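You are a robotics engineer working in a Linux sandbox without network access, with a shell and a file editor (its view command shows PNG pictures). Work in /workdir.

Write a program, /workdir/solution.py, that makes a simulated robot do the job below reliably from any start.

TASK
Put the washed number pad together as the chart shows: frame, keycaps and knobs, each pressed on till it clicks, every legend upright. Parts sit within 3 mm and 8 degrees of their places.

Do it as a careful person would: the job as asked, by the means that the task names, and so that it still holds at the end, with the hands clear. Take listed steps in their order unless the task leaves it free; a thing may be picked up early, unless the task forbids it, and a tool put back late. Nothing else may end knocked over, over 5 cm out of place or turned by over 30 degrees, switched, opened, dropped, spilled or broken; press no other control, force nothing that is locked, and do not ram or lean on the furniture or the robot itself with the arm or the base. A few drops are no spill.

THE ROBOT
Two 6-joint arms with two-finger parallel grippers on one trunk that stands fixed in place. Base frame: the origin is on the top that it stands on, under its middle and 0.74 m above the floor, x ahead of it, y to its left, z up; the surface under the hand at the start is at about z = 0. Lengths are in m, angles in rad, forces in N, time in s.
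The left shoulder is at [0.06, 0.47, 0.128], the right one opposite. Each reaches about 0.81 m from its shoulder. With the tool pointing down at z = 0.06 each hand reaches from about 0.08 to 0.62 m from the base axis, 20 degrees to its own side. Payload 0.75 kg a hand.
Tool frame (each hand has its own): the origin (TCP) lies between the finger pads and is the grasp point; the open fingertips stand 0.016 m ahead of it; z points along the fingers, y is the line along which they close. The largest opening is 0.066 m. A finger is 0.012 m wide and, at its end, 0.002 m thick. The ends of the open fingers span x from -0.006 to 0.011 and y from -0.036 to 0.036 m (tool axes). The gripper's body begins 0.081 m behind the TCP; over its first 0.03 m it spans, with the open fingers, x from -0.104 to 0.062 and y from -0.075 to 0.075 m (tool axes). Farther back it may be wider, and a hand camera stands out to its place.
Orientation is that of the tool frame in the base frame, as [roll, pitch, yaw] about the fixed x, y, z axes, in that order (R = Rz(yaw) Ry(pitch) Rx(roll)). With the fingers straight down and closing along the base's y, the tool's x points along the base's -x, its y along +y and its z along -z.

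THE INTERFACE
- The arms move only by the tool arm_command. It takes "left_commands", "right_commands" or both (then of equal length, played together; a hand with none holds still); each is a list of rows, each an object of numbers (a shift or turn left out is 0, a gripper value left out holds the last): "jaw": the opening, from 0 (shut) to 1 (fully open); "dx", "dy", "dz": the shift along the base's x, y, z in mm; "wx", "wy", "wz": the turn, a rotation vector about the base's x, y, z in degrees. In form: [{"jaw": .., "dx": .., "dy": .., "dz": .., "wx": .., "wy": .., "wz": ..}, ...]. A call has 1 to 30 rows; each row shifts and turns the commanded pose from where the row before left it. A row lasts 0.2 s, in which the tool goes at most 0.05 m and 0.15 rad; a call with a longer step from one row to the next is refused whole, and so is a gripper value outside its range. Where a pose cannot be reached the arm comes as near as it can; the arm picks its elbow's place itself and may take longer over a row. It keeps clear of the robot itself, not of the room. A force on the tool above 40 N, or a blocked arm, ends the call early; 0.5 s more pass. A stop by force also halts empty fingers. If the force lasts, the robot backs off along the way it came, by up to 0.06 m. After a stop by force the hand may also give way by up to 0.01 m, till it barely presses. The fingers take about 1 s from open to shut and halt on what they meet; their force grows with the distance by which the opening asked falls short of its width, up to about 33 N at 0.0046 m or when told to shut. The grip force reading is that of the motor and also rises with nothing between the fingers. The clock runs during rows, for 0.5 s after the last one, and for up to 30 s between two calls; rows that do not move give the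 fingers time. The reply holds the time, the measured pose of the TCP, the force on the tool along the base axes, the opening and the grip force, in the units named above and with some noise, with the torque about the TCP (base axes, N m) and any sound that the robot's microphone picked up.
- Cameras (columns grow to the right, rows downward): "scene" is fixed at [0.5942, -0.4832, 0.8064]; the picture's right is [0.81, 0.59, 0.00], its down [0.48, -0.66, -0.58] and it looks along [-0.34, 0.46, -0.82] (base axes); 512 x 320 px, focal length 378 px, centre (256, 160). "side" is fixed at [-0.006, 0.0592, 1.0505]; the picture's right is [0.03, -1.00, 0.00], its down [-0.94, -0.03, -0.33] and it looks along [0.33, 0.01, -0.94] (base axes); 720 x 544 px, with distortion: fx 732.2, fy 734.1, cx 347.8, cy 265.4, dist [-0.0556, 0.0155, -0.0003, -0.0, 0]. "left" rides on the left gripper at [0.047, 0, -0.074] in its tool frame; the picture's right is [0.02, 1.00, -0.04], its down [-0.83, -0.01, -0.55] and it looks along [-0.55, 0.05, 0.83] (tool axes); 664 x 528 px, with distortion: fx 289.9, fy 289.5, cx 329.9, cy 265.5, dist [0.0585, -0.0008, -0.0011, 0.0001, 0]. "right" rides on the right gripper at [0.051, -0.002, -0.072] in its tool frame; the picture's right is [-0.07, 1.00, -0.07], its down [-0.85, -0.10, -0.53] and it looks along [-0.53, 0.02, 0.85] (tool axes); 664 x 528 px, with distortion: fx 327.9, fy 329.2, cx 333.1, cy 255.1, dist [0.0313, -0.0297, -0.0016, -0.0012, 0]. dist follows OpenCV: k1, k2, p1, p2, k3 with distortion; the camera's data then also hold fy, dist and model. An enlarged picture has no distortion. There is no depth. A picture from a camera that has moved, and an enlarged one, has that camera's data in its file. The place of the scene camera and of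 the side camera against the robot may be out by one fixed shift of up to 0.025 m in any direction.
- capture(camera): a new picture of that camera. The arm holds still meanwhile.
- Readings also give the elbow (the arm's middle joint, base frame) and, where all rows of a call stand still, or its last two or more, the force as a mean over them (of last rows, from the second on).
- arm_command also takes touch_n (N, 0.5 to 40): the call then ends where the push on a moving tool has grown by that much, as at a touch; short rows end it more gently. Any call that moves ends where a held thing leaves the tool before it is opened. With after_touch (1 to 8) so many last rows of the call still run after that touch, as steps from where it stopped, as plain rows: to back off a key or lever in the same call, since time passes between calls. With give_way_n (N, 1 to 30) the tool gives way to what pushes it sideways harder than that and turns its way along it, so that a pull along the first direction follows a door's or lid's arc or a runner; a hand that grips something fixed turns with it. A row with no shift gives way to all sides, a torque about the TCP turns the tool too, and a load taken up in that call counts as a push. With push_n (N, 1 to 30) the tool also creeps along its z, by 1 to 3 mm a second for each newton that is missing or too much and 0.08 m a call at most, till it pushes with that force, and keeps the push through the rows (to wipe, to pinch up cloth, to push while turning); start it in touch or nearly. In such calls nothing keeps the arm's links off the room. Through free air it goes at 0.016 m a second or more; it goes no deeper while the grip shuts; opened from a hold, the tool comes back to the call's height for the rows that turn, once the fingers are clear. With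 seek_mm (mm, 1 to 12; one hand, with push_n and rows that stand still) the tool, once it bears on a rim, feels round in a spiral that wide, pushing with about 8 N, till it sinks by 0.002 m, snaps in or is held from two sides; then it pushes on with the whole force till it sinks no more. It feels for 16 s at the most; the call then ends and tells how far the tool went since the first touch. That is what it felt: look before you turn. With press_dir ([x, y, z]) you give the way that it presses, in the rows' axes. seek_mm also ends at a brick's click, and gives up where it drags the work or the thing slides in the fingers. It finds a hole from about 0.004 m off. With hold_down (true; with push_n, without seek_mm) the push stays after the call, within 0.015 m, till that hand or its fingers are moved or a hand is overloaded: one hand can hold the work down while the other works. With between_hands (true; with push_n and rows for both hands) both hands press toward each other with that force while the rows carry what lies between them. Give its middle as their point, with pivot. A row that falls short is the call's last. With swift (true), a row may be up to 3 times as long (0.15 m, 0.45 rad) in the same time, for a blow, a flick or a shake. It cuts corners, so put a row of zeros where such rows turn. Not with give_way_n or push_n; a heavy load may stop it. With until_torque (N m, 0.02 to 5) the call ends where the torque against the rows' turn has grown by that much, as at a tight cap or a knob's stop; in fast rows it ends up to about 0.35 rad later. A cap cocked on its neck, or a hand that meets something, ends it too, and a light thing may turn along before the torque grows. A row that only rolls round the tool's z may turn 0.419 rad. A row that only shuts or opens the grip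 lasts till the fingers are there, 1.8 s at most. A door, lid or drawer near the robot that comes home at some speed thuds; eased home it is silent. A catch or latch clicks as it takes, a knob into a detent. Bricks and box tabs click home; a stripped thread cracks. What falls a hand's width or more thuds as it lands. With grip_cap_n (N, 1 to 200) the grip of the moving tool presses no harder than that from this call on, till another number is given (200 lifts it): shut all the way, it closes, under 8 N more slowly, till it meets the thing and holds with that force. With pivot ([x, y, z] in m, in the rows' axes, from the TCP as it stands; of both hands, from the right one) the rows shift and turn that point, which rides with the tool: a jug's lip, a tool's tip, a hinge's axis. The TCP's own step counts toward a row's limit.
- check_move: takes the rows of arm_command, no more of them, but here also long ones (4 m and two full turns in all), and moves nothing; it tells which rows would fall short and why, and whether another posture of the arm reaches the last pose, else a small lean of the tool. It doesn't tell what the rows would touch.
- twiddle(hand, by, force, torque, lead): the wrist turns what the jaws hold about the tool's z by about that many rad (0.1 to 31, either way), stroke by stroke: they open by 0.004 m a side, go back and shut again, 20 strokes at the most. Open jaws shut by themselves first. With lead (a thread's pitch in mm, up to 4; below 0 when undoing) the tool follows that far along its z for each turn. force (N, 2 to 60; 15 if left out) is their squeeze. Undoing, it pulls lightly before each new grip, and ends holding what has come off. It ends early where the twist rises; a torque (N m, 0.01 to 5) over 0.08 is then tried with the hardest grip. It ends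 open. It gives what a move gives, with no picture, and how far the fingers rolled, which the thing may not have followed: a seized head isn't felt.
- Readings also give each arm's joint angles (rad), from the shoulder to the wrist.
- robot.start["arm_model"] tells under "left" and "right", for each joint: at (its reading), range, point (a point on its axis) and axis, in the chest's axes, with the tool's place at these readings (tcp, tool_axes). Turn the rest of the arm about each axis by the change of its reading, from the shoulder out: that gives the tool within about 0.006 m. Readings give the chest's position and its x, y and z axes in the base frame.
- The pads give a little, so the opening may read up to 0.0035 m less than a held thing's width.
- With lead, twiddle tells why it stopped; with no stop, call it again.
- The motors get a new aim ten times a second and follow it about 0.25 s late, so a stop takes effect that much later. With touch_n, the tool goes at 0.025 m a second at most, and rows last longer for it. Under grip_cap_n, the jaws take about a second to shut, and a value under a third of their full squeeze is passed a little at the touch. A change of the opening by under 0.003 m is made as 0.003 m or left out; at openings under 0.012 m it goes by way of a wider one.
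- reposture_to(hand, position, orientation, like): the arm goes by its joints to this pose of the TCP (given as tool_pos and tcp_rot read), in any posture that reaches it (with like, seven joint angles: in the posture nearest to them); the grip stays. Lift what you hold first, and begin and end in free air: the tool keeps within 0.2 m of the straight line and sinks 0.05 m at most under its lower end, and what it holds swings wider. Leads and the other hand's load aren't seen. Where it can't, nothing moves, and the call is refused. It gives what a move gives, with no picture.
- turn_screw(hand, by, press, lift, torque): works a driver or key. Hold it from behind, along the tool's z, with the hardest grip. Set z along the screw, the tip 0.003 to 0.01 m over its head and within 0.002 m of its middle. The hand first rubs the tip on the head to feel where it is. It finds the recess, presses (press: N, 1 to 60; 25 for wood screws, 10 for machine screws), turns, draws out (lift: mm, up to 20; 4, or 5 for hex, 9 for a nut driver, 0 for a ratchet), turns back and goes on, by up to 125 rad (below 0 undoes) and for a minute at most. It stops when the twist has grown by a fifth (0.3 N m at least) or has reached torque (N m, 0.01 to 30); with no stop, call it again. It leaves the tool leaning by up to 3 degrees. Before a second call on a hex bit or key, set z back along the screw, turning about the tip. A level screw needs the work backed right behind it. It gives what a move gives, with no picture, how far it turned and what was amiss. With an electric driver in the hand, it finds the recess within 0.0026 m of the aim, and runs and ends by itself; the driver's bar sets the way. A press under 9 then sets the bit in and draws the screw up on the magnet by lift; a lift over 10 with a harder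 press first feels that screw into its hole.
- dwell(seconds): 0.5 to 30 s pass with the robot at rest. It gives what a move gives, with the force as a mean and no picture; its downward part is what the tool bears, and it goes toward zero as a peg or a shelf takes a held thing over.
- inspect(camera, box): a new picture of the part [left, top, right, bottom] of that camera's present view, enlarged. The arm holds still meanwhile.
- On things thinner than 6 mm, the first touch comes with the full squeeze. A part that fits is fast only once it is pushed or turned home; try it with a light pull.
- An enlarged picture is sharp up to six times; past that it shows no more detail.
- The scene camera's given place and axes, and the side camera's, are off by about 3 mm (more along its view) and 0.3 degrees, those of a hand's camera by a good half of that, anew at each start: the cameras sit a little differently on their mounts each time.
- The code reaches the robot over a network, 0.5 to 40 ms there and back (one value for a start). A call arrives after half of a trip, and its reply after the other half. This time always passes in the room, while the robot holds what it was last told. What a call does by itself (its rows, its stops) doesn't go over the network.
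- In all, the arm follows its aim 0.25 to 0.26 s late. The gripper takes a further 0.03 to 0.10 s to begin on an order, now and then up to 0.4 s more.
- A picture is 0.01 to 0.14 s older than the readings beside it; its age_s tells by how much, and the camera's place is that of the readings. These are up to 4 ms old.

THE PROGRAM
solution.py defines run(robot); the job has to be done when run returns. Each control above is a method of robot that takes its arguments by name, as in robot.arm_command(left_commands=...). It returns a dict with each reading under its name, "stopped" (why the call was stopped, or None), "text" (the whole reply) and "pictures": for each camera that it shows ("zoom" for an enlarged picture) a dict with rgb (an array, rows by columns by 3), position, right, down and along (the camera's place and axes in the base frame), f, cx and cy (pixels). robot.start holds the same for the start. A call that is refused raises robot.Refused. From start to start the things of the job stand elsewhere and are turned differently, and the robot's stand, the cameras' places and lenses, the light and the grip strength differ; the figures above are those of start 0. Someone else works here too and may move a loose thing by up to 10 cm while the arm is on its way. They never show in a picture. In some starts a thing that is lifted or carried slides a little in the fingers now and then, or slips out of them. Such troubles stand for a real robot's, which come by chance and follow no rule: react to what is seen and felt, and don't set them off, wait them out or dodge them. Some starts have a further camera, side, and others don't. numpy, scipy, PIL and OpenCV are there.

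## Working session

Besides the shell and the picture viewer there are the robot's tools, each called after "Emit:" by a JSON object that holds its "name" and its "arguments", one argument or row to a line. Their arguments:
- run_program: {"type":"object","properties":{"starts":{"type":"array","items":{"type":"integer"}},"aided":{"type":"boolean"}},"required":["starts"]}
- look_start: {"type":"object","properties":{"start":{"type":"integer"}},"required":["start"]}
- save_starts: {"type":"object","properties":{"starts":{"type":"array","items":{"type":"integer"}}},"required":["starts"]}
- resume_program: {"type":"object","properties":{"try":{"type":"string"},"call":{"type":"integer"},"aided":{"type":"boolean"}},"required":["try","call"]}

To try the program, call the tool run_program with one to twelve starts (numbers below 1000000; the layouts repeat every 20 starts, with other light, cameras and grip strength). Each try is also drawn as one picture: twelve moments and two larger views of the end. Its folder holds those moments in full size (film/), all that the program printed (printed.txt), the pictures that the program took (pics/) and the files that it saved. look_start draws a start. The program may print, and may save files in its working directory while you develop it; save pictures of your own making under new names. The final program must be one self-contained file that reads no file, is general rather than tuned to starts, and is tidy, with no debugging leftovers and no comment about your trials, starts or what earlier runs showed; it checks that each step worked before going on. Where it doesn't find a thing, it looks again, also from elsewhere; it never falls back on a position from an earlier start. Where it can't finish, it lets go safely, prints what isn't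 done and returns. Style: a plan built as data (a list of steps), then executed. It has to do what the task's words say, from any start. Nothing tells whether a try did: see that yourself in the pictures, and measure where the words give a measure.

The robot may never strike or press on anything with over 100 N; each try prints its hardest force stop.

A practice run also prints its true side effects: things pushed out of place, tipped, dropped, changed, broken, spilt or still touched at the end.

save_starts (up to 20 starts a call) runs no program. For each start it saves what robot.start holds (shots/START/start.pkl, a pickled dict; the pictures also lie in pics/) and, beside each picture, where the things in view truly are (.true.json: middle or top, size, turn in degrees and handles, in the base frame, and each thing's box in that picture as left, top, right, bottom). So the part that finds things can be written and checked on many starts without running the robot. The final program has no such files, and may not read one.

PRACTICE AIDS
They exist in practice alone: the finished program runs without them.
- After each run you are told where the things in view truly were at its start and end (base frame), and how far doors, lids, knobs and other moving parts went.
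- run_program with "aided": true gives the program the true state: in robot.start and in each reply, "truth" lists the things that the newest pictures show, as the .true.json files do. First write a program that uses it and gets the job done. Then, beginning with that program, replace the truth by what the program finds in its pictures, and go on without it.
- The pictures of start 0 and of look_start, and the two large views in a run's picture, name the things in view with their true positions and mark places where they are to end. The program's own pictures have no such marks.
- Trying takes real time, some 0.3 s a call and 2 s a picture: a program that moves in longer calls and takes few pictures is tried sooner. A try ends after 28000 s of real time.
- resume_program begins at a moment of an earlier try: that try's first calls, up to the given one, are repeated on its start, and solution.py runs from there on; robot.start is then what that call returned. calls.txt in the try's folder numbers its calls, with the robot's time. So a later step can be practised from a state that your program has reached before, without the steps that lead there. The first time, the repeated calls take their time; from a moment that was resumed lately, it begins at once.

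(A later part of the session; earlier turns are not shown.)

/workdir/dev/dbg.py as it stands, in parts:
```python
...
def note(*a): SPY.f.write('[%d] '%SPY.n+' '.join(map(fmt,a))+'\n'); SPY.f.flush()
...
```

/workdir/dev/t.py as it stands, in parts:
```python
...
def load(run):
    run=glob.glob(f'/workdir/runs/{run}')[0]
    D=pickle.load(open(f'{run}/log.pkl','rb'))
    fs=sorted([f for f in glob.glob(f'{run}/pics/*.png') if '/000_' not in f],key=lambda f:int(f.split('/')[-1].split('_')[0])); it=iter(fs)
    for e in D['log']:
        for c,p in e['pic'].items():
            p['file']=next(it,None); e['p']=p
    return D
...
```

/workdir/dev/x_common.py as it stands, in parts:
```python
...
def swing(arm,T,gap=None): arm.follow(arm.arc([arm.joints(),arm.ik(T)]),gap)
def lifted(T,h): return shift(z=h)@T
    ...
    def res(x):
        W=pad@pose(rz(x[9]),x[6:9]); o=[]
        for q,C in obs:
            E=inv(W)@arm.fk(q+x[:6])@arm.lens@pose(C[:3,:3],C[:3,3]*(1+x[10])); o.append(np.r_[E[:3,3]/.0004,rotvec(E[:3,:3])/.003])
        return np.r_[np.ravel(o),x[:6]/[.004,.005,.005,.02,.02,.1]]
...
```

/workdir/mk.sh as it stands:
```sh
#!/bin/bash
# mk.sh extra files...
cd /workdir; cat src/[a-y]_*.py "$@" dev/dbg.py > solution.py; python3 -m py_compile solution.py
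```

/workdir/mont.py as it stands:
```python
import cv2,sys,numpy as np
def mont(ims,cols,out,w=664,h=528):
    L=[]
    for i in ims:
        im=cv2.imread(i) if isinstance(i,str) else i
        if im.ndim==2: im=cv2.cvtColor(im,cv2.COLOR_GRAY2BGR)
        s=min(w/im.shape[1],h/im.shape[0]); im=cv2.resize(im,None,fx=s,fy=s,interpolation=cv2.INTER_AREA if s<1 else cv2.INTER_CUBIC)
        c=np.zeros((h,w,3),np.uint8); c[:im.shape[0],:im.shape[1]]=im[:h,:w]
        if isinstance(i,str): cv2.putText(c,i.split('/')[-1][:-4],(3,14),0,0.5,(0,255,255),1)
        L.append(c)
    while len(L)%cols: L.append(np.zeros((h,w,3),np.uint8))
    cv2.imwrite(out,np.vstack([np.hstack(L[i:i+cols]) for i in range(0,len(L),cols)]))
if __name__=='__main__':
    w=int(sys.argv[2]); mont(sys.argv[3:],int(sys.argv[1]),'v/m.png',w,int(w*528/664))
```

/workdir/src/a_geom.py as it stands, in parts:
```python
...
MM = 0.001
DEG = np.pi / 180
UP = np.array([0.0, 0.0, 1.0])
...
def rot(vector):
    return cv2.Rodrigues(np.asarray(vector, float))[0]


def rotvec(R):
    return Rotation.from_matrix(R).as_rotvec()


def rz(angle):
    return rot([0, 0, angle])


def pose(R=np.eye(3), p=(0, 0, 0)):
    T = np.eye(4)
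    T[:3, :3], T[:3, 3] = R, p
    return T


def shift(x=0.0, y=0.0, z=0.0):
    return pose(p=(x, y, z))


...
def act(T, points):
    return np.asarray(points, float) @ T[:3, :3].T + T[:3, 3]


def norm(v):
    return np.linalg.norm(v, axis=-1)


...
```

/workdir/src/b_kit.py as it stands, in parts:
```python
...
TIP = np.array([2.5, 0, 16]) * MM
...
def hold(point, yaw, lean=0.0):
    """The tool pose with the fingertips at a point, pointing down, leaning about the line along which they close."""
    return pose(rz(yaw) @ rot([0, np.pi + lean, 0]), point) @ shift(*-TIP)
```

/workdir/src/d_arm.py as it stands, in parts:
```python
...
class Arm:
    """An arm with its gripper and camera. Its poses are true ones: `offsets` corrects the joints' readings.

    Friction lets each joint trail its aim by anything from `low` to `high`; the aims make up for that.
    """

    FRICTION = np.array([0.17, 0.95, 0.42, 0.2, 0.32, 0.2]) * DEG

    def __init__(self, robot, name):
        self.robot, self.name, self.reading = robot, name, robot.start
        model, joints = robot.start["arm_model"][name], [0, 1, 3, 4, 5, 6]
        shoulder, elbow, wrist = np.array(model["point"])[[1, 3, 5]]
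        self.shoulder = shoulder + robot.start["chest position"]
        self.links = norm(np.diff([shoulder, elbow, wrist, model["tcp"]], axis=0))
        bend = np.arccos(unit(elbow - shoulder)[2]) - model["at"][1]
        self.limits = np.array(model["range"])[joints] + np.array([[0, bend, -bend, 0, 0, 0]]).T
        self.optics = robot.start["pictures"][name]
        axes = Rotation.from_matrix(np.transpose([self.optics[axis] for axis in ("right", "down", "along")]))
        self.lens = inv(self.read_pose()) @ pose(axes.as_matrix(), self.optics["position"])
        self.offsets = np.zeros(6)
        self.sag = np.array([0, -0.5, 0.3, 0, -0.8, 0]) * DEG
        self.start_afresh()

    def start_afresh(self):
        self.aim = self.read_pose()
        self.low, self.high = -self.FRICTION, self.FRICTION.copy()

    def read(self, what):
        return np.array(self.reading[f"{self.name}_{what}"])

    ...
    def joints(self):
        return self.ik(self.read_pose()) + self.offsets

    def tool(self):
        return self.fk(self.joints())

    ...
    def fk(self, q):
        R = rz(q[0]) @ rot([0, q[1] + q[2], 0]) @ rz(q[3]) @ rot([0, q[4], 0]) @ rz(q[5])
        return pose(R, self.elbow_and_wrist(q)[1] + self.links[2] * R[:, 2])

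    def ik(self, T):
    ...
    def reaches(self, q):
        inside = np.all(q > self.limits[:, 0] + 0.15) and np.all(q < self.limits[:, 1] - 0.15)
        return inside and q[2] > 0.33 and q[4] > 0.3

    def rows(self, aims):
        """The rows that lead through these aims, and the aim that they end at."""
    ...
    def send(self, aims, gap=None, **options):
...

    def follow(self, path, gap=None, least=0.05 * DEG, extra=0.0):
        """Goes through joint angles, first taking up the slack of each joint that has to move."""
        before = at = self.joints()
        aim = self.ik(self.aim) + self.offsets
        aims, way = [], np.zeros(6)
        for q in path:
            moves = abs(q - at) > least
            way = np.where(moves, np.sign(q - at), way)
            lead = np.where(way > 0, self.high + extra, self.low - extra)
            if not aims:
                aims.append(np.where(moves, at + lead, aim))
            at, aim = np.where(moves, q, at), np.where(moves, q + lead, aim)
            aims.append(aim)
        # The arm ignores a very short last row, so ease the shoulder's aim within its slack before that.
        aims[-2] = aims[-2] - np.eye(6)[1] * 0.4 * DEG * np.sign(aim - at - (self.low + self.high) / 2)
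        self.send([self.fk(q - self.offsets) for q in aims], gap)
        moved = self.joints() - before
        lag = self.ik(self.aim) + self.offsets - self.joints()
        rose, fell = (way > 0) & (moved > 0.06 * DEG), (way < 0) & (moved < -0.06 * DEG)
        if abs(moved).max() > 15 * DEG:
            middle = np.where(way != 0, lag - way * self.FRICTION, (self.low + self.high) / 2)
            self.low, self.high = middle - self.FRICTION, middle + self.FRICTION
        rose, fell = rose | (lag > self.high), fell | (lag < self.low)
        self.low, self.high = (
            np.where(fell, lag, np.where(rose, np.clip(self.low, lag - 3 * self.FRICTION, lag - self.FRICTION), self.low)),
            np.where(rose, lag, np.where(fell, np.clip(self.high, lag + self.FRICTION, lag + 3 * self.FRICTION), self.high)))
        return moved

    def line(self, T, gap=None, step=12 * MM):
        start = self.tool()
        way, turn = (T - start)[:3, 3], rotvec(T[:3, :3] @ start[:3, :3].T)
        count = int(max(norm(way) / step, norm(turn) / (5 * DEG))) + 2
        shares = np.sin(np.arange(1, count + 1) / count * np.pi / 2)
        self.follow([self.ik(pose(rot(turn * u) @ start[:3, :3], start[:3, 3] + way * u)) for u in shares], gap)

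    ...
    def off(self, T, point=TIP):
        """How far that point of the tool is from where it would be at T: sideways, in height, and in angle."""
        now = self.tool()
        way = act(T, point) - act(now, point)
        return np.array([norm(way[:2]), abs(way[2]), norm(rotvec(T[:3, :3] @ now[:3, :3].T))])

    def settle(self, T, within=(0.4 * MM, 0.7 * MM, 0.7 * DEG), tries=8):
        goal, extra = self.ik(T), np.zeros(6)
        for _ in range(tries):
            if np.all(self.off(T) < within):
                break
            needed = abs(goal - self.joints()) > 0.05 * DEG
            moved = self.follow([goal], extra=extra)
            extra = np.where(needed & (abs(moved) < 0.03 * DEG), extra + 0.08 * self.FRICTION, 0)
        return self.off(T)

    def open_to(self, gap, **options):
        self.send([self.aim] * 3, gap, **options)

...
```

View /workdir/v/m.png

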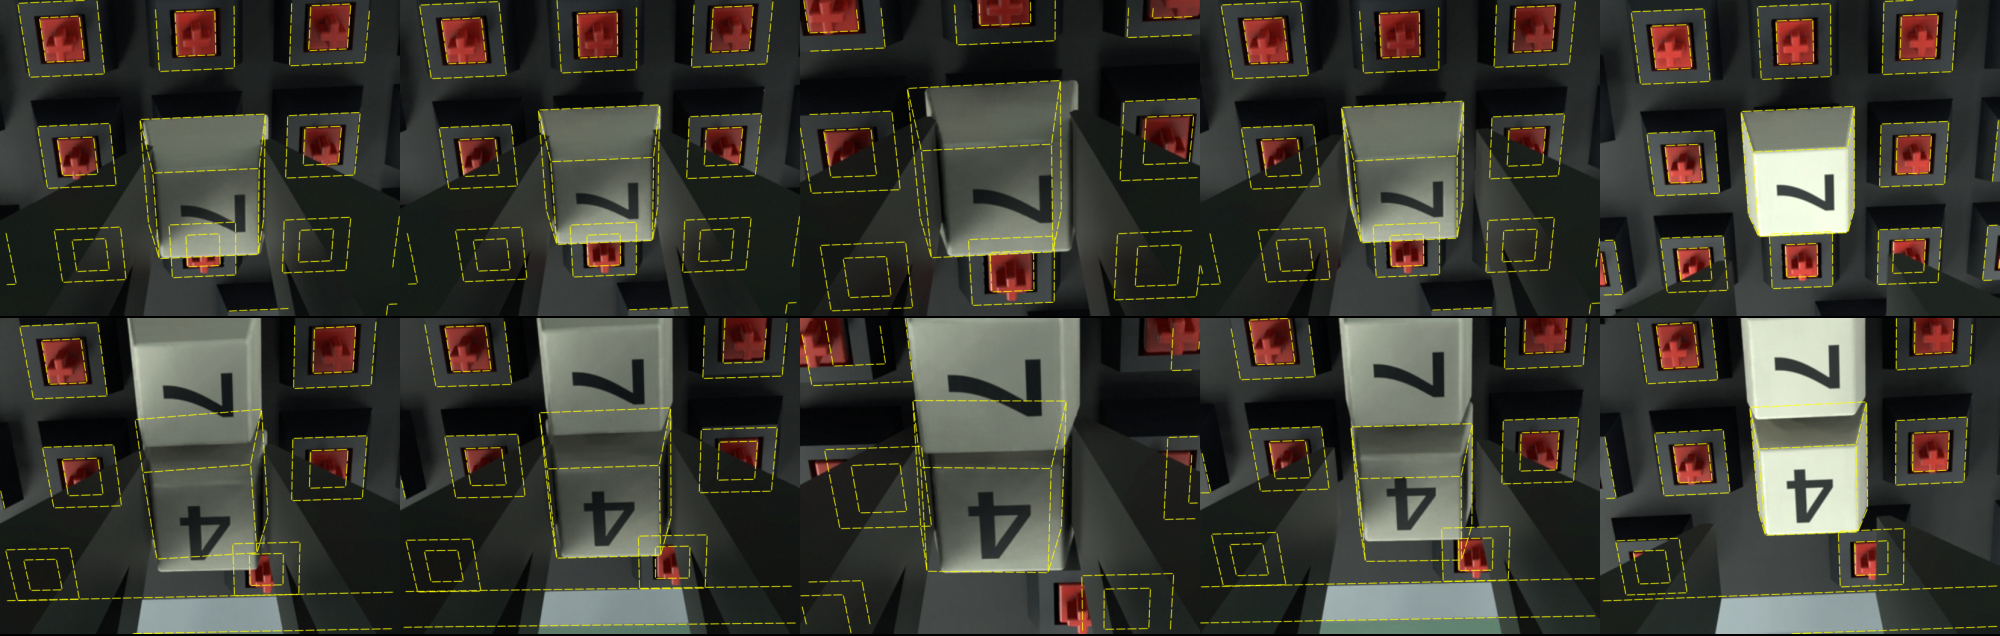

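```bash
cd /workdir/dev; cat > b8.py <<'E'
from t import *
D=load(sys.argv[1]); h=sys.argv[2]; rs=[tuple(map(int,a.split('-'))) for a in sys.argv[3:]]
class R: start=dict(D['start'],pictures=pickle.load(open('/workdir/shots/4/start.pkl','rb'))['pictures'])
a=Arm(R,h); pa=pq=None
for e in D['log']:
    if e['name']!='arm_command' or h+'_commands' not in e['args']: continue
    for r in e['args'][h+'_commands']: a.aim=pose(rot(np.radians([r['wx'],r['wy'],r['wz']]))@a.aim[:3,:3],a.aim[:3,3]+np.array([r['dx'],r['dy'],r['dz']])/1000)
    a.reading=e['read']; q=a.joints()/DEG; A=a.ik(a.aim)/DEG; f=lambda v:' '.join('%5.2f'%x for x in v)
    if any(x<=e['n']<=y for x,y in rs): print(e['n'],'daim',f(A-pa),'| dq',f(q-pq),'| lag',f(A-q),'| F',' '.join('%5.1f'%x for x in rz(-q[0]*DEG)@a.read('wrist_force')))
    pa,pq=A,q
E
python3 b8.py 007_start4 right 34-45 78-89 125-136 160-169
```

```text
34 daim  0.18 -2.52  4.54 -1.63 -5.98  0.45 | dq  0.15 -0.59  4.15 -1.53 -5.51 -0.11 | lag  0.61 -1.52  0.56 -1.43 -1.71  1.08 | F  16.5  -1.5  -0.8
37 daim -0.91  4.28  1.11  1.84 -2.87 -1.53 | dq -0.63  2.25  0.89  1.67 -2.74 -1.33 | lag  0.33  0.50  0.78 -1.27 -1.84  0.88 | F   3.0  -0.4   5.0
38 daim -0.01  0.18  0.28  0.02 -0.26  0.47 | dq -0.18  0.28  0.47  0.16 -0.45  0.17 | lag  0.50  0.40  0.60 -1.41 -1.65  1.19 | F  -1.7   5.8   1.4
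39 daim  0.33 -2.05 -0.60 -0.24  0.55  0.15 | dq  0.12  0.07 -0.33 -0.14  0.30  0.26 | lag  0.71 -1.72  0.32 -1.51 -1.40  1.08 | F  -2.0  -0.2  -7.5
40 daim  0.10 -0.21  0.65 -0.03 -0.55 -0.32 | dq  0.21 -0.09  0.17 -0.05 -0.18 -0.18 | lag  0.60 -1.85  0.80 -1.49 -1.77  0.94 | F  13.2  -0.5  -1.6
41 daim -0.37 -0.12  0.02  0.02 -0.01  0.32 | dq -0.10 -0.18  0.22 -0.17 -0.23  0.25 | lag  0.32 -1.78  0.60 -1.31 -1.54  1.01 | F  13.2  -0.7  -3.1
42 daim  0.01  2.28 -0.51  0.19  0.44 -0.35 | dq -0.12 -0.00  0.01  0.18 -0.02 -0.26 | lag  0.45  0.50  0.08 -1.30 -1.08  0.92 | F  -1.8  -0.6   2.1
43 daim  0.27  0.15 -0.24  0.01  0.30  0.28 | dq  0.05  0.03 -0.05  0.02  0.18  0.05 | lag  0.67  0.62 -0.11 -1.31 -0.96  1.15 | F  -5.0   0.5   1.8
44 daim  0.05 -0.01 -0.13  0.04  0.05 -0.07 | dq  0.01 -0.01  0.00 -0.00  0.01  0.01 | lag  0.70  0.62 -0.24 -1.27 -0.93  1.07 | F  -9.9   0.2   0.9
45 daim  0.07  0.09 -0.23 -0.00  0.15 -0.02 | dq  0.07  0.00 -0.17 -0.03  0.29  0.10 | lag  0.70  0.71 -0.30 -1.24 -1.07  0.94 | F -12.0  -0.8   0.6
78 daim -0.76  1.05  3.57  0.40 -4.96 -1.07 | dq -0.20  0.69  3.47 -0.10 -5.25 -0.66 | lag  0.34  0.88  0.18 -1.20 -1.15  0.86 | F   2.8   0.3   4.7
81 daim -1.26  1.71  2.87  2.30 -5.31 -1.99 | dq -1.42  1.68  3.08  2.46 -5.43 -2.22 | lag  0.50  0.91 -0.03 -1.37 -1.03  1.09 | F   2.0   0.3   5.8
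82 daim  0.53  0.09 -0.50 -0.56 -0.06  0.48 | dq  0.28  0.16 -0.14 -0.31 -0.00 -0.08 | lag  0.75  0.83 -0.39 -1.62 -1.09  1.66 | F -12.9  -0.7  -0.2
83 daim -0.34  0.00 -0.01  0.31  0.01  0.42 | dq -0.02  0.06 -0.17 -0.01  0.26  0.67 | lag  0.43  0.78 -0.24 -1.29 -1.34  1.41 | F -13.0   0.6  -0.9
84 daim -0.11 -2.24  0.42  0.16 -0.27 -0.57 | dq -0.23 -0.02  0.03  0.31  0.02 -0.38 | lag  0.56 -1.45  0.16 -1.44 -1.64  1.22 | F   0.8   0.8  -4.6
85 daim  0.34 -0.17  0.20 -0.38 -0.34  0.31 | dq  0.07 -0.30 -0.10 -0.11 -0.15 -0.14 | lag  0.83 -1.32  0.46 -1.71 -1.83  1.67 | F  10.6  -1.2  -2.9
86 daim  0.05  2.34  0.28 -0.01 -0.19  0.16 | dq  0.17  0.12  0.46 -0.31 -0.62  0.43 | lag  0.71  0.90  0.29 -1.40 -1.40  1.40 | F   2.5  -1.4   4.6
87 daim -0.26  0.06 -0.84  0.21  0.93 -0.37 | dq -0.02  0.28 -0.51  0.29  0.88 -0.17 | lag  0.46  0.68 -0.05 -1.48 -1.35  1.20 | F -14.4   1.2  -0.3
88 daim -0.09 -2.22  0.75 -0.08 -0.78  0.06 | dq -0.24  0.08 -0.03  0.17 -0.03 -0.44 | lag  0.62 -1.62  0.74 -1.74 -2.09  1.70 | F  10.1   0.5  -3.4
89 daim  0.35 -0.30  0.37 -0.27 -0.44  0.48 | dq  0.18 -0.16  0.24 -0.49 -0.49  0.43 | lag  0.79 -1.76  0.87 -1.52 -2.04  1.75 | F  13.4  -2.2  -2.6
125 daim -0.42  1.13  4.19  0.64 -5.76 -0.25 | dq -0.13  0.84  3.85  0.50 -5.81 -0.30 | lag  0.30  0.63  0.47 -1.25 -1.21  0.77 | F   2.2  -0.2   4.7
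128 daim -0.69  1.33  3.38  1.09 -5.48 -1.53 | dq -0.67  1.34  3.53  1.15 -5.39 -1.26 | lag  0.28  0.62  0.32 -1.31 -1.30  0.51 | F   2.5   0.9   5.0
129 daim  0.00  0.08 -0.51  0.01 -0.20 -0.30 | dq -0.09  0.03  0.06  0.07 -0.12 -0.75 | lag  0.37  0.67 -0.25 -1.38 -1.38  0.95 | F -10.5   0.5   1.5
130 daim  0.26  0.01 -0.14 -0.19 -0.11  0.64 | dq  0.04  0.19 -0.32 -0.08  0.02  0.08 | lag  0.59  0.49 -0.07 -1.49 -1.51  1.51 | F -14.4  -0.2   0.0
131 daim  0.00 -2.20  0.63 -0.02 -0.19  0.41 | dq  0.01 -0.03  0.08 -0.06 -0.21  0.44 | lag  0.58 -1.68  0.47 -1.45 -1.49  1.48 | F  17.5  -0.7  -1.7
132 daim -0.02 -0.14  0.16  0.05  0.52 -0.05 | dq -0.00 -0.09  0.18 -0.02  0.10  0.52 | lag  0.55 -1.74  0.45 -1.38 -1.08  0.92 | F  11.2  -0.2  -5.5
133 daim  0.00 -0.01 -0.58  0.14 -0.01 -0.55 | dq -0.00 -0.02 -0.02  0.09  0.15 -0.44 | lag  0.56 -1.73 -0.11 -1.33 -1.24  0.81 | F  -0.8   0.3  -7.9
134 daim  0.01 -0.00 -0.07 -0.04 -0.46 -0.07 | dq -0.01 -0.01 -0.50  0.02 -0.03 -0.23 | lag  0.58 -1.72  0.31 -1.38 -1.67  0.97 | F  -0.9  -0.4  -6.5
135 daim -0.02 -0.01  0.87  0.06 -0.20  0.57 | dq  0.05 -0.01  0.44  0.15 -0.33  0.21 | lag  0.51 -1.71  0.74 -1.48 -1.53  1.33 | F  17.5   0.7  -1.3
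136 daim  0.01  0.01 -0.01 -0.29  0.64 -0.38 | dq -0.03 -0.06  0.27 -0.00  0.05 -0.44 | lag  0.56 -1.65  0.45 -1.76 -0.94  1.39 | F  11.6   0.0  -4.4
160 daim -0.02  2.08  1.17 -0.54 -2.97  0.15 | dq  0.05  2.21  0.99  0.02 -2.65 -0.36 | lag  0.77  0.77  0.40 -1.86 -1.50  1.70 | F  -2.1   0.5   3.0
161 daim  0.01  0.94  0.80 -0.40 -1.99  0.64 | dq  0.02  0.75  0.87 -0.59 -1.91  0.70 | lag  0.76  0.96  0.34 -1.67 -1.58  1.64 | F   2.4   0.4   5.1
162 daim -0.01  0.26  0.05  0.60 -0.30 -0.53 | dq  0.02  0.19  0.26  0.29 -0.70 -0.03 | lag  0.73  1.02  0.12 -1.36 -1.19  1.13 | F   2.3   0.0   5.8
163 daim  0.01  0.10 -0.61 -0.45  0.84  0.04 | dq -0.02  0.18 -0.06  0.06  0.55 -0.45 | lag  0.75  0.95 -0.42 -1.87 -0.89  1.63 | F -14.1   0.2   0.9
164 daim  0.00 -2.52 -0.18 -0.17 -0.42  0.39 | dq  0.00 -0.10 -0.60 -0.25  0.48  0.15 | lag  0.75 -1.48 -0.00 -1.80 -1.79  1.88 | F  -0.4   0.3  -7.0
165 daim  0.01 -0.02  0.86  0.51 -0.61  0.26 | dq  0.07 -0.18  0.25  0.03 -0.67  0.74 | lag  0.69 -1.32  0.61 -1.32 -1.73  1.39 | F  14.7  -0.5  -3.1
166 daim -0.14  2.45  0.15  0.06  0.95 -0.68 | dq  0.02  0.19  0.39  0.14  0.33 -0.57 | lag  0.52  0.94  0.37 -1.40 -1.10  1.28 | F   0.6   0.9   2.7
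167 daim -0.17 -0.01 -0.64 -0.41 -0.87  0.26 | dq -0.09  0.09 -0.08 -0.05 -0.24 -0.06 | lag  0.45  0.85 -0.19 -1.75 -1.73  1.61 | F  -8.6   0.5   2.4
168 daim  0.01 -2.41 -0.15 -0.05  0.00  0.14 | dq -0.15 -0.47  0.07 -0.18 -0.33  0.07 | lag  0.61 -1.09 -0.41 -1.63 -1.41  1.68 | F   4.0   0.3  -5.8
169 daim  0.32  2.40 -0.20  0.42  0.61  0.09 | dq  0.20  0.47 -0.33  0.29  0.44  0.16 | lag  0.73  0.84 -0.28 -1.49 -1.24  1.61 | F -13.3  -0.7  -0.4
```

```bash
cd /workdir/dev; cat > b9.py <<'E'
from t import *
D=load(sys.argv[1]); h=sys.argv[2]; rs=[tuple(map(int,a.split('-'))) for a in sys.argv[3:]]
class R: start=dict(D['start'],pictures=pickle.load(open('/workdir/shots/4/start.pkl','rb'))['pictures'])
a=Arm(R,h); pa=pq=None
def jac(q):
    T=a.fk(q); return np.array([np.r_[(B-T)[:3,3],rotvec(B[:3,:3]@T[:3,:3].T)] for B in (a.fk(q+d) for d in np.eye(6)*1e-5)]).T/1e-5
for e in D['log']:
    if e['name']!='arm_command' or h+'_commands' not in e['args']: continue
    for r in e['args'][h+'_commands']: a.aim=pose(rot(np.radians([r['wx'],r['wy'],r['wz']]))@a.aim[:3,:3],a.aim[:3,3]+np.array([r['dx'],r['dy'],r['dz']])/1000)
    a.reading=e['read']; q=a.joints()/DEG; A=a.ik(a.aim)/DEG; f=lambda v:' '.join('%5.2f'%x for x in v)
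    if any(x<=e['n']<=y for x,y in rs): print(e['n'],'dq',f(q-pq),'| lag',f(A-q),'| tau',f(-jac(q*DEG).T@np.r_[a.read('wrist_force'),a.read('moment')]))
    pa,pq=A,q
E
python3 b9.py 007_start4 right 47-56 91-102 129-149
```

```text
47 dq  0.00  0.00  0.00  0.00  0.00  0.00 | lag  0.70  0.71 -0.30 -1.24 -1.07  0.94 | tau -0.25 -0.52 -3.55  0.13 -2.28  0.07
48 dq  0.06  0.33 -0.14  0.05  0.14 -0.08 | lag  0.64  0.54 -0.01 -1.28 -1.52  1.00 | tau  0.33 -0.63 -3.13  0.30 -2.28  0.03
49 dq -0.08  0.14  0.05 -0.06 -0.31  0.04 | lag  0.71  0.55  0.10 -1.22 -1.52  0.94 | tau  0.01  0.15 -2.39  0.16 -2.07  0.01
50 dq -0.01  0.09  0.02  0.04 -0.15 -0.04 | lag  0.73  0.62  0.22 -1.25 -1.67  0.96 | tau  0.54  0.97 -0.94  0.27 -1.37  0.01
52 dq  0.02  0.12  0.07 -0.04 -0.22  0.02 | lag  0.71  0.75  0.37 -1.20 -1.91  0.91 | tau  0.47  3.15  1.44  0.07 -0.64 -0.04
53 dq  0.01 -0.09  0.17 -0.02 -0.25  0.01 | lag  0.70  1.09  0.40 -1.16 -2.12  0.87 | tau  0.70  7.83  5.28  0.07  0.10 -0.00
54 dq -0.02 -0.15  0.26  0.06 -0.36 -0.06 | lag  0.72  1.58  0.41 -1.20 -2.36  0.89 | tau  0.91  8.70  5.22  0.21 -0.35  0.00
55 dq -0.02 -0.13  0.24  0.02 -0.32  0.02 | lag  0.73  2.05  0.42 -1.20 -2.64  0.83 | tau  0.65  9.58  4.64  0.09 -1.17 -0.00
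56 dq  0.02 -0.13  0.36  0.01 -0.51  0.04 | lag  0.72  2.63  0.37 -1.19 -2.87  0.74 | tau  0.96 12.31  5.29  0.19 -1.93 -0.04
91 dq  0.00 -0.01 -0.01 -0.00  0.02  0.00 | lag  0.79 -1.75  0.87 -1.52 -2.06  1.75 | tau  0.69 -0.18  3.56  0.22  2.23  0.00
92 dq -0.03  0.00  0.15  0.08 -0.25 -0.06 | lag  0.82 -1.59  0.89 -1.60 -2.14  1.82 | tau  0.32  0.67  4.06  0.09  2.22  0.00
93 dq  0.03 -0.05  0.21 -0.04 -0.32  0.05 | lag  0.79 -1.38  0.84 -1.57 -2.14  1.78 | tau  0.53  0.05  3.34  0.12  1.98 -0.01
94 dq  0.01  0.05  0.07 -0.06 -0.15  0.04 | lag  0.78 -1.26  0.92 -1.51 -2.31  1.75 | tau  0.54  0.71  3.31  0.18  1.69  0.03
96 dq -0.00 -0.01  0.43  0.00 -0.63  0.00 | lag  0.78 -1.00  0.72 -1.52 -2.16  1.76 | tau  0.59  1.23  3.93  0.18  1.88 -0.03
97 dq  0.01 -0.08  0.16 -0.04 -0.24  0.04 | lag  0.77 -0.67  0.79 -1.49 -2.40  1.73 | tau  0.66  2.91  3.60  0.19  0.90 -0.03
98 dq -0.02 -0.28  0.47  0.04 -0.65 -0.02 | lag  0.78 -0.04  0.62 -1.54 -2.40  1.77 | tau  0.62  4.41  4.33  0.22  0.79  0.03
99 dq  0.02 -0.15  0.26 -0.06 -0.35  0.06 | lag  0.77  0.46  0.64 -1.49 -2.69  1.73 | tau  0.71  5.32  3.78  0.22 -0.04 -0.02
100 dq  0.03 -0.18  0.31 -0.07 -0.45 -0.04 | lag  0.74  1.09  0.68 -1.43 -3.03  1.79 | tau  0.24  6.92  3.94  0.08 -0.60  0.01
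101 dq -0.02 -0.30  0.55  0.06 -0.84 -0.02 | lag  0.76  1.85  0.45 -1.50 -2.98  1.83 | tau -0.24  9.22  3.92  0.04 -1.55  0.07
102 dq  0.06 -0.01  0.39 -0.02 -1.08  0.04 | lag  0.70  2.82  0.66 -1.50 -3.46  1.83 | tau  0.51 13.40  5.13  0.25 -2.38  0.03
129 dq -0.09  0.03  0.06  0.07 -0.12 -0.75 | lag  0.37  0.67 -0.25 -1.38 -1.38  0.95 | tau -0.28 -0.51 -3.26 -0.09 -2.45 -0.03
130 dq  0.04  0.19 -0.32 -0.08  0.02  0.08 | lag  0.59  0.49 -0.07 -1.49 -1.51  1.51 | tau  0.06 -1.10 -4.48  0.01 -2.79 -0.02
131 dq  0.01 -0.03  0.08 -0.06 -0.21  0.44 | lag  0.58 -1.68  0.47 -1.45 -1.49  1.48 | tau  0.34  0.29  4.73  0.20  3.15  0.06
132 dq -0.00 -0.09  0.18 -0.02  0.10  0.52 | lag  0.55 -1.74  0.45 -1.38 -1.08  0.92 | tau  0.19 -1.37  2.33 -0.04  2.54 -0.05
133 dq -0.00 -0.02 -0.02  0.09  0.15 -0.44 | lag  0.56 -1.73 -0.11 -1.33 -1.24  0.81 | tau -0.15 -3.48 -2.12  0.06  0.15  0.03
134 dq -0.01 -0.01 -0.50  0.02 -0.03 -0.23 | lag  0.58 -1.72  0.31 -1.38 -1.67  0.97 | tau  0.27 -2.97 -1.91  0.03 -0.01 -0.08
135 dq  0.05 -0.01  0.44  0.15 -0.33  0.21 | lag  0.51 -1.71  0.74 -1.48 -1.53  1.33 | tau -0.34  0.44  4.81 -0.04  3.11  0.06
136 dq -0.03 -0.06  0.27 -0.00  0.05 -0.44 | lag  0.56 -1.65  0.45 -1.76 -0.94  1.39 | tau  0.07 -0.78  2.81 -0.03  2.65 -0.03
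138 dq -0.03 -0.02  0.04  0.07  0.10 -0.07 | lag  0.60 -1.62  0.41 -1.83 -1.03  1.45 | tau -0.13 -1.21  2.28 -0.12  2.43 -0.02
139 dq  0.00 -0.01  0.15 -0.07 -0.03  0.03 | lag  0.60 -1.46  0.43 -1.77 -1.31  1.43 | tau  0.05  0.06  3.72 -0.05  2.54  0.01
140 dq -0.00 -0.02  0.17  0.07 -0.24 -0.04 | lag  0.60 -1.29  0.43 -1.84 -1.38  1.47 | tau  0.09  0.76  4.69 -0.06  2.88 -0.00
141 dq  0.00 -0.03  0.17 -0.07 -0.24  0.03 | lag  0.60 -1.11  0.42 -1.77 -1.45  1.44 | tau  0.16  0.25  3.90 -0.06  2.52 -0.05
143 dq  0.04  0.04  0.15  0.02 -0.32  0.03 | lag  0.56 -0.91  0.50 -1.79 -1.60  1.42 | tau -0.16  1.00  3.68 -0.15  2.00  0.02
144 dq -0.04 -0.04  0.30 -0.03 -0.42 -0.03 | lag  0.60 -0.64  0.43 -1.76 -1.64  1.45 | tau  0.09  1.33  3.40 -0.12  1.65 -0.07
145 dq  0.02  0.02  0.38  0.00 -0.60  0.02 | lag  0.58 -0.34  0.35 -1.76 -1.65  1.44 | tau -0.26  2.17  3.72 -0.15  1.51 -0.03
146 dq  0.01 -0.07  0.19 -0.04 -0.28  0.03 | lag  0.56  0.05  0.44 -1.73 -1.98  1.41 | tau -0.20  4.76  4.93 -0.20  1.23 -0.04
147 dq -0.05 -0.17  0.33  0.13 -0.43 -0.11 | lag  0.61  0.64  0.46 -1.86 -2.31  1.53 | tau  0.03  6.01  4.21 -0.03  0.17  0.02
148 dq  0.08 -0.08  0.32 -0.21 -0.49  0.17 | lag  0.53  1.15  0.46 -1.66 -2.57  1.36 | tau -0.24  6.55  2.80 -0.13 -1.13 -0.04
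149 dq -0.01 -0.26  0.54  0.07 -0.79 -0.04 | lag  0.54  2.30  0.52 -1.74 -3.27  1.41 | tau -0.18 11.56  3.80 -0.01 -2.56  0.02
```

```bash
cd /workdir; python3 - <<'E'
s=open('src/d_arm.py').read()
a=s.index("    def follow("); b=s.index("    def line(")
s=s[:a]+'''    def lag(self):
        return self.ik(self.aim) + self.offsets - self.joints()

    def follow(self, path, gap=None, load=0.0):
        """Goes through joint angles, first taking up the slack of each joint that has to move."""
        before = at = self.joints()
        lead = np.clip(self.lag(), self.low, self.low + self.slack)
        aims = []
        for q in path:
            moves = abs(q - at) > 0.05 * DEG
            lead = np.where(moves, self.low + self.slack * (q > at), lead)
            aims += [] if aims else [at + lead]
            at = np.where(moves, q, at)
            aims.append(at + lead)
        self.send([self.fk(q - self.offsets) for q in aims], gap)
        self.low = np.where(abs(self.joints() - before) > 0.1 * DEG, self.low + self.lag() - lead, self.low)
        self.low = np.clip(self.low, self.lag() - self.slack, self.lag())

    def jacobian(self, q, point):
        return np.array([act(self.fk(q + d), point) - act(self.fk(q), point) for d in np.eye(6) * 1e-5]).T / 1e-5

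    def nudge(self, way, point=TIP, height_weight=0.3, learn=True):
        """Shifts a point of the tool by a few millimetres. It doesn't turn the aim, as small turns come out roughly."""
        q, lag = self.joints(), self.lag()
        axes = rz(q[0])
        per_metre = np.array([self.ik(shift(*axis * 1e-4) @ self.aim) - self.ik(self.aim) for axis in axes.T]) / 1e-4
        J = self.jacobian(q, point)
        best = np.linalg.lstsq(per_metre.T[:3], (self.low + self.slack / 2 - lag)[:3], rcond=None)[0] + way @ axes
        for span in ([8, 6, 20], [1, 0.6, 2]):
            steps = best + np.stack(np.meshgrid(*[np.linspace(-1, 1, n) for n in (33, 21, 33)]), -1).reshape(-1, 3) * span * MM
            lags, cost = lag + steps @ per_metre, 1e-4 * norm(steps) ** 2
            for doubt in (-0.04, 0.04):
                moves = lags - np.clip(lags, self.low - doubt * self.slack, self.low + (1 + doubt) * self.slack)
                cost += norm((moves @ J.T - way) * [1, 1, height_weight]) ** 2
            best = steps[cost.argmin()]
        # The arm ignores a very short last row, so first ease the aim within the shoulder's slack.
        ease = 2 * MM * np.sign((lag + best @ per_metre - self.low - self.slack / 2)[1]) * UP
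        goal = shift(*axes @ best) @ self.aim
        self.send([shift(*ease) @ goal, goal] if norm(best) < 1.5 * MM and EASE else [goal])
        if learn:
            moved, lag, high = self.joints() - q, self.lag(), self.low + self.slack
            rose, fell = (moved > 0.08 * DEG) | (lag > high), (moved < -0.08 * DEG) | (lag < self.low)
            wider = np.where(rose, lag - high, np.where(fell, self.low - lag, 0))
            self.slack = np.clip(self.slack + 0.7 * wider, 0.5 * self.SLACK, 1.6 * self.SLACK)
            self.low = np.where(rose, lag - self.slack, np.where(fell, lag, self.low))

'''+s[b:]
a=s.index("    def settle("); b=s.index("    def open_to(")
s=s[:a]+'''    def settle(self, T, sideways=0.4 * MM, height=0.8 * MM, point=TIP, tries=8):
        for _ in range(tries):
            if np.all(self.off(T, point)[:2] < (sideways, height)):
                break
            self.nudge(act(T, point) - act(self.tool(), point), point, sideways / height)
        return self.off(T, point)

'''+s[b:]
s=s.replace("FRICTION = np.array([0.17, 0.95, 0.42, 0.2, 0.32, 0.2]) * DEG","SLACK = np.array([0.3, 2.1, 0.75, 0.3, 0.55, 0.4]) * DEG")
s=s.replace("        self.sag = np.array([0, -0.5, 0.3, 0, -0.8, 0]) * DEG\n","        self.slack = self.SLACK.copy()\n").replace("self.low, self.high = -self.FRICTION, self.FRICTION.copy()","self.low = -self.slack / 2")
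open('src/d_arm.py','w').write(s)
E
cat > dev/x2.py <<'E'
EASE=True
def run(robot):
    global EASE
    arms=[Arm(robot,h) for h in ('left','right')]; rng=np.random.default_rng(0)
    for a in arms:
        a.park=hold([0.3,a.shoulder[1],0.22],0); swing(a,a.park)
    arm=arms[int(robot.start['left_tool_pos'][1]>.1)]; sg=-np.sign(arm.shoulder[1]); res={}
    for r in (.25,.42,.55):
        for k in range(12):
            EASE=k%2; az=sg*rng.uniform(0,.3); T=hold((arm.shoulder+rz(az)@[r,0,0])*[1,1,0]+.06*UP,az+rng.uniform(-1,1))
            swing(arm,shift(*rng.normal(0,.002,2),.03)@T); arm.line(T); n=robot.n; b=arm.off(T); o=arm.settle(T,.3*MM,1*MM); n=robot.n-n; d=[]
            for z in (2,4,6,8): arm.nudge(act(lifted(T,-z*MM),TIP)-act(arm.tool(),TIP)); d.append(arm.off(lifted(T,-z*MM))[0]/MM)
            res.setdefault((r,EASE),[]).append([b[0]/MM,b[1]/MM,o[0]/MM,o[2]/DEG,n,*d])
        note(arm.slack/DEG*10)
    for k,v in res.items(): print(k,np.mean(v,0).round(2),np.max(v,0).round(1))
    swing(arm,arm.park)
    for az in ((60,100) if sg>0 else (80,)):
      for r in (.11,.125,.14,.16,.18,.21):
        out=[]
        for yaw in range(-150,151,30):
            s=''
            for lean in (0,15,30,45,60):
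                T=hold((arm.shoulder+rz(sg*az*DEG)@[r,0,0])*[1,1,0]+.004*UP,(sg*az+yaw)*DEG,lean*DEG*(1 if abs(yaw)<=90 else -1)); Q=[arm.ik(lifted(T,.06)),arm.ik(T)]
                if not all(arm.reaches(q) for q in Q): s+='_'; continue
                mid=Q[0].copy(); mid[1:5]=arm.joints()[1:5]
                path=[*np.linspace(arm.joints(),mid,4)[1:],*np.linspace(mid,Q[0],3)[1:],Q[1]]; rows=[]; at=arm.aim
                for q in path:
                    A=arm.fk(q); rows.append(dict(zip(("dx","dy","dz","wx","wy","wz"),np.r_[(A-at)[:3,3]/MM,rotvec(A[:3,:3]@at[:3,:3].T)/DEG].tolist()))); at=A
                t=robot.check_move(**{arm.name+'_commands':rows})['text']; s+='o' if 'short' not in t else 'b' if 'body' in t else 'x'
            out.append(s)
        print(az,'%.3f'%r,' '.join(out))
E
bash mk.sh dev/x_common.py dev/x2.py
```

```text
(no output)
```

Emit:
{"name": "run_program", "arguments": {
  "starts": [4,5],
  "aided": true
}}

```text
start 4: the program ran to its end; ended at 310 s after 326 calls; force stops 0; side effects: none; picture: runs/008_start4/film.png
truly, at the start (base frame, m): number pad middle [0.198, -0.027, 0.014], turned 105.0 degrees; top frame middle [0.289, 0.126, 0.0], turned -79.0 degrees; num lock keycap middle [0.152, -0.139, 0.002], turned -42.0 degrees; divide keycap middle [0.369, 0.022, 0.002], turned -162.0 degrees; times keycap middle [0.213, 0.346, 0.002], turned 71.0 degrees; minus keycap middle [0.239, 0.295, 0.002], turned -11.0 degrees; seven keycap middle [0.204, -0.318, 0.002], turned -177.0 degrees; eight keycap middle [0.223, -0.263, 0.002], turned -175.0 degrees; nine keycap middle [0.367, -0.111, 0.002], turned -131.0 degrees; plus keycap middle [0.206, -0.405, 0.002], turned 90.0 degrees; four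 keycap middle [0.303, -0.109, 0.002], turned 173.0 degrees; five keycap middle [0.386, -0.311, 0.002], turned -9.0 degrees; six keycap middle [0.334, -0.129, 0.002], turned 85.0 degrees; one keycap middle [0.094, -0.248, 0.002], turned -166.0 degrees; two keycap middle [0.178, 0.23, 0.002], turned 43.0 degrees; three keycap middle [0.319, 0.038, 0.002], turned 89.0 degrees
truly, at the end (base frame, m): number pad middle [0.198, -0.027, 0.014], turned 105.0 degrees; top frame middle [0.289, 0.126, 0.0], turned -79.0 degrees; num lock keycap middle [0.152, -0.139, 0.002], turned -42.0 degrees; divide keycap middle [0.369, 0.022, 0.002], turned -162.0 degrees; times keycap middle [0.213, 0.346, 0.002], turned 71.0 degrees; minus keycap middle [0.239, 0.295, 0.002], turned -11.0 degrees; seven keycap middle [0.204, -0.318, 0.002], turned -177.0 degrees; eight keycap middle [0.223, -0.263, 0.002], turned -175.0 degrees; nine keycap middle [0.367, -0.111, 0.002], turned -131.0 degrees; plus keycap middle [0.206, -0.405, 0.002], turned 90.0 degrees; four keycap middle [0.303, -0.109, 0.002], turned 173.0 degrees; five keycap middle [0.386, -0.311, 0.002], turned -9.0 degrees; six keycap middle [0.334, -0.129, 0.002], turned 85.0 degrees; one keycap middle [0.094, -0.248, 0.002], turned -166.0 degrees; two keycap middle [0.178, 0.23, 0.002], turned 43.0 degrees; three keycap middle [0.319, 0.038, 0.002], turned 89.0 degrees
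: arm.follow(arm.arc([arm.joints(),arm.ik(T)]),gap)
                               ~~~~~~~~~~^^^^^^^^^^^^^^^^^^^^^^^^^^^^^^^^^^^^^^^
  File "solution.py", line 429, in follow
    self.send([self.fk(q - self.offsets) for q in aims], gap)
    ~~~~~~~~~^^^^^^^^^^^^^^^^^^^^^^^^^^^^^^^^^^^^^^^^^^^^^^^^
  File "solution.py", line 413, in send
    raise Trouble(f"the {self.name} arm stopped: {self.reading['stopped'] or 'out of reach'}")
<run_path>.Trouble: the right arm stopped: stopped in row 6 (right hand): the arm was blocked (hand on something outside); the commanded pose is now the measured one

start 5: the program ran to its end; ended at 412 s after 706 calls; force stops 0; side effects: none; picture: runs/008_start5/film.png
truly, at the start (base frame, m): number pad middle [0.147, -0.284, 0.012], turned 86.0 degrees; top frame middle [0.459, 0.055, -0.003], turned 76.0 degrees; num lock keycap middle [0.362, -0.067, -0.001], turned -22.0 degrees; divide keycap middle [0.383, -0.133, -0.001], turned 146.0 degrees; times keycap middle [0.385, 0.343, -0.001], turned 123.0 degrees; minus keycap middle [0.266, -0.066, -0.001], turned -27.0 degrees; seven keycap middle [0.428, -0.205, -0.001], turned -159.0 degrees; eight keycap middle [0.377, -0.442, -0.001], turned -12.0 degrees; nine keycap middle [0.033, -0.324, -0.001], turned 129.0 degrees; plus keycap middle [0.239, 0.269, -0.001], turned 152.0 degrees; four keycap middle [0.384, -0.227, -0.001], turned -78.0 degrees; five keycap middle [0.297, -0.154, -0.001], turned -78.0 degrees; six keycap middle [0.258, -0.021, -0.001], turned 53.0 degrees; one keycap middle [0.393, -0.392, -0.001], turned 101.0 degrees; two keycap middle [0.222, 0.104, -0.001], turned 39.0 degrees; three keycap middle [0.312, -0.031, -0.001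], turned -104.0 degrees
truly, at the end (base frame, m): number pad middle [0.147, -0.284, 0.012], turned 86.0 degrees; top frame middle [0.459, 0.055, -0.003], turned 76.0 degrees; num lock keycap middle [0.362, -0.067, -0.001], turned -22.0 degrees; divide keycap middle [0.383, -0.133, -0.001], turned 146.0 degrees; times keycap middle [0.385, 0.343, -0.001], turned 123.0 degrees; minus keycap middle [0.266, -0.066, -0.001], turned -27.0 degrees; seven keycap middle [0.428, -0.205, -0.001], turned -159.0 degrees; eight keycap middle [0.377, -0.442, -0.001], turned -12.0 degrees; nine keycap middle [0.033, -0.324, -0.001], turned 129.0 degrees; plus keycap middle [0.239, 0.269, -0.001], turned 152.0 degrees; four keycap middle [0.384, -0.227, -0.001], turned -78.0 degrees; five keycap middle [0.297, -0.154, -0.001], turned -78.0 degrees; six keycap middle [0.258, -0.021, -0.001], turned 53.0 degrees; one keycap middle [0.393, -0.392, -0.001], turned 101.0 degrees; two keycap middle [0.222, 0.104, -0.001], turned 39.0 degrees; three keycap middle [0.312, -0.031, -0.001], turned -104.0 degrees
(0.25, 0) [2.11 2.2  0.29 0.71 4.67 0.82 0.71 0.65 0.61] [2.7 4.  0.8 1.  8.  1.4 1.1 1.5 1.1]
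(0.25, 1) [2.23 2.02 0.28 0.7  6.   1.09 0.58 0.48 0.64] [4.  3.1 0.5 1.  8.  2.8 1.4 0.9 1.3]
(0.42, 0) [1.46 4.98 0.43 0.5  6.17 1.17 0.89 0.56 0.57] [2.8 7.5 0.8 0.7 8.  2.6 2.4 0.8 1.1]
(0.42, 1) [1.7  4.62 0.98 0.61 5.33 0.76 0.5  0.51 0.49] [3.5 7.6 3.  0.9 8.  1.2 1.2 0.7 0.7]
(0.55, 0) [1.9  3.39 0.45 0.57 5.5  0.92 0.99 1.58 1.1 ] [2.8 8.6 1.2 0.8 8.  2.5 2.3 2.7 2.2]
(0.55, 1) [2.56 7.57 0.42 1.31 6.5  0.69 0.77 0.61 0.86] [ 5.5 15.8  0.7  2.4  8.   1.2  1.2  1.   1.9]
80 0.110 bb___ bbb__ bbbbb bbbbb bbbbb bbbbb bbbbb bbbbb bbbbb bbb__ bb___
80 0.125 bb___ bbb__ bbbbb bbbbb bbbbb boooo bbbbb bbbbb bbbbb bbb__ bb___
80 0.140 bo___ bbbb_ bbbbb bbbbb bbooo ooooo bbooo bbbbo bbbbb bbbb_ bb___
80 0.160 oo___ booo_ bbbbb bbooo ooooo ooooo ooooo boooo bbbbb bboo_ bo___
80 0.180 oo___ oooo_ ooooo ooooo ooooo ooooo ooooo ooooo ooooo oooo_ oo___
80 0.210 ooo__ ooooo ooooo ooooo ooooo ooooo ooooo ooooo ooooo ooooo ooo__
```

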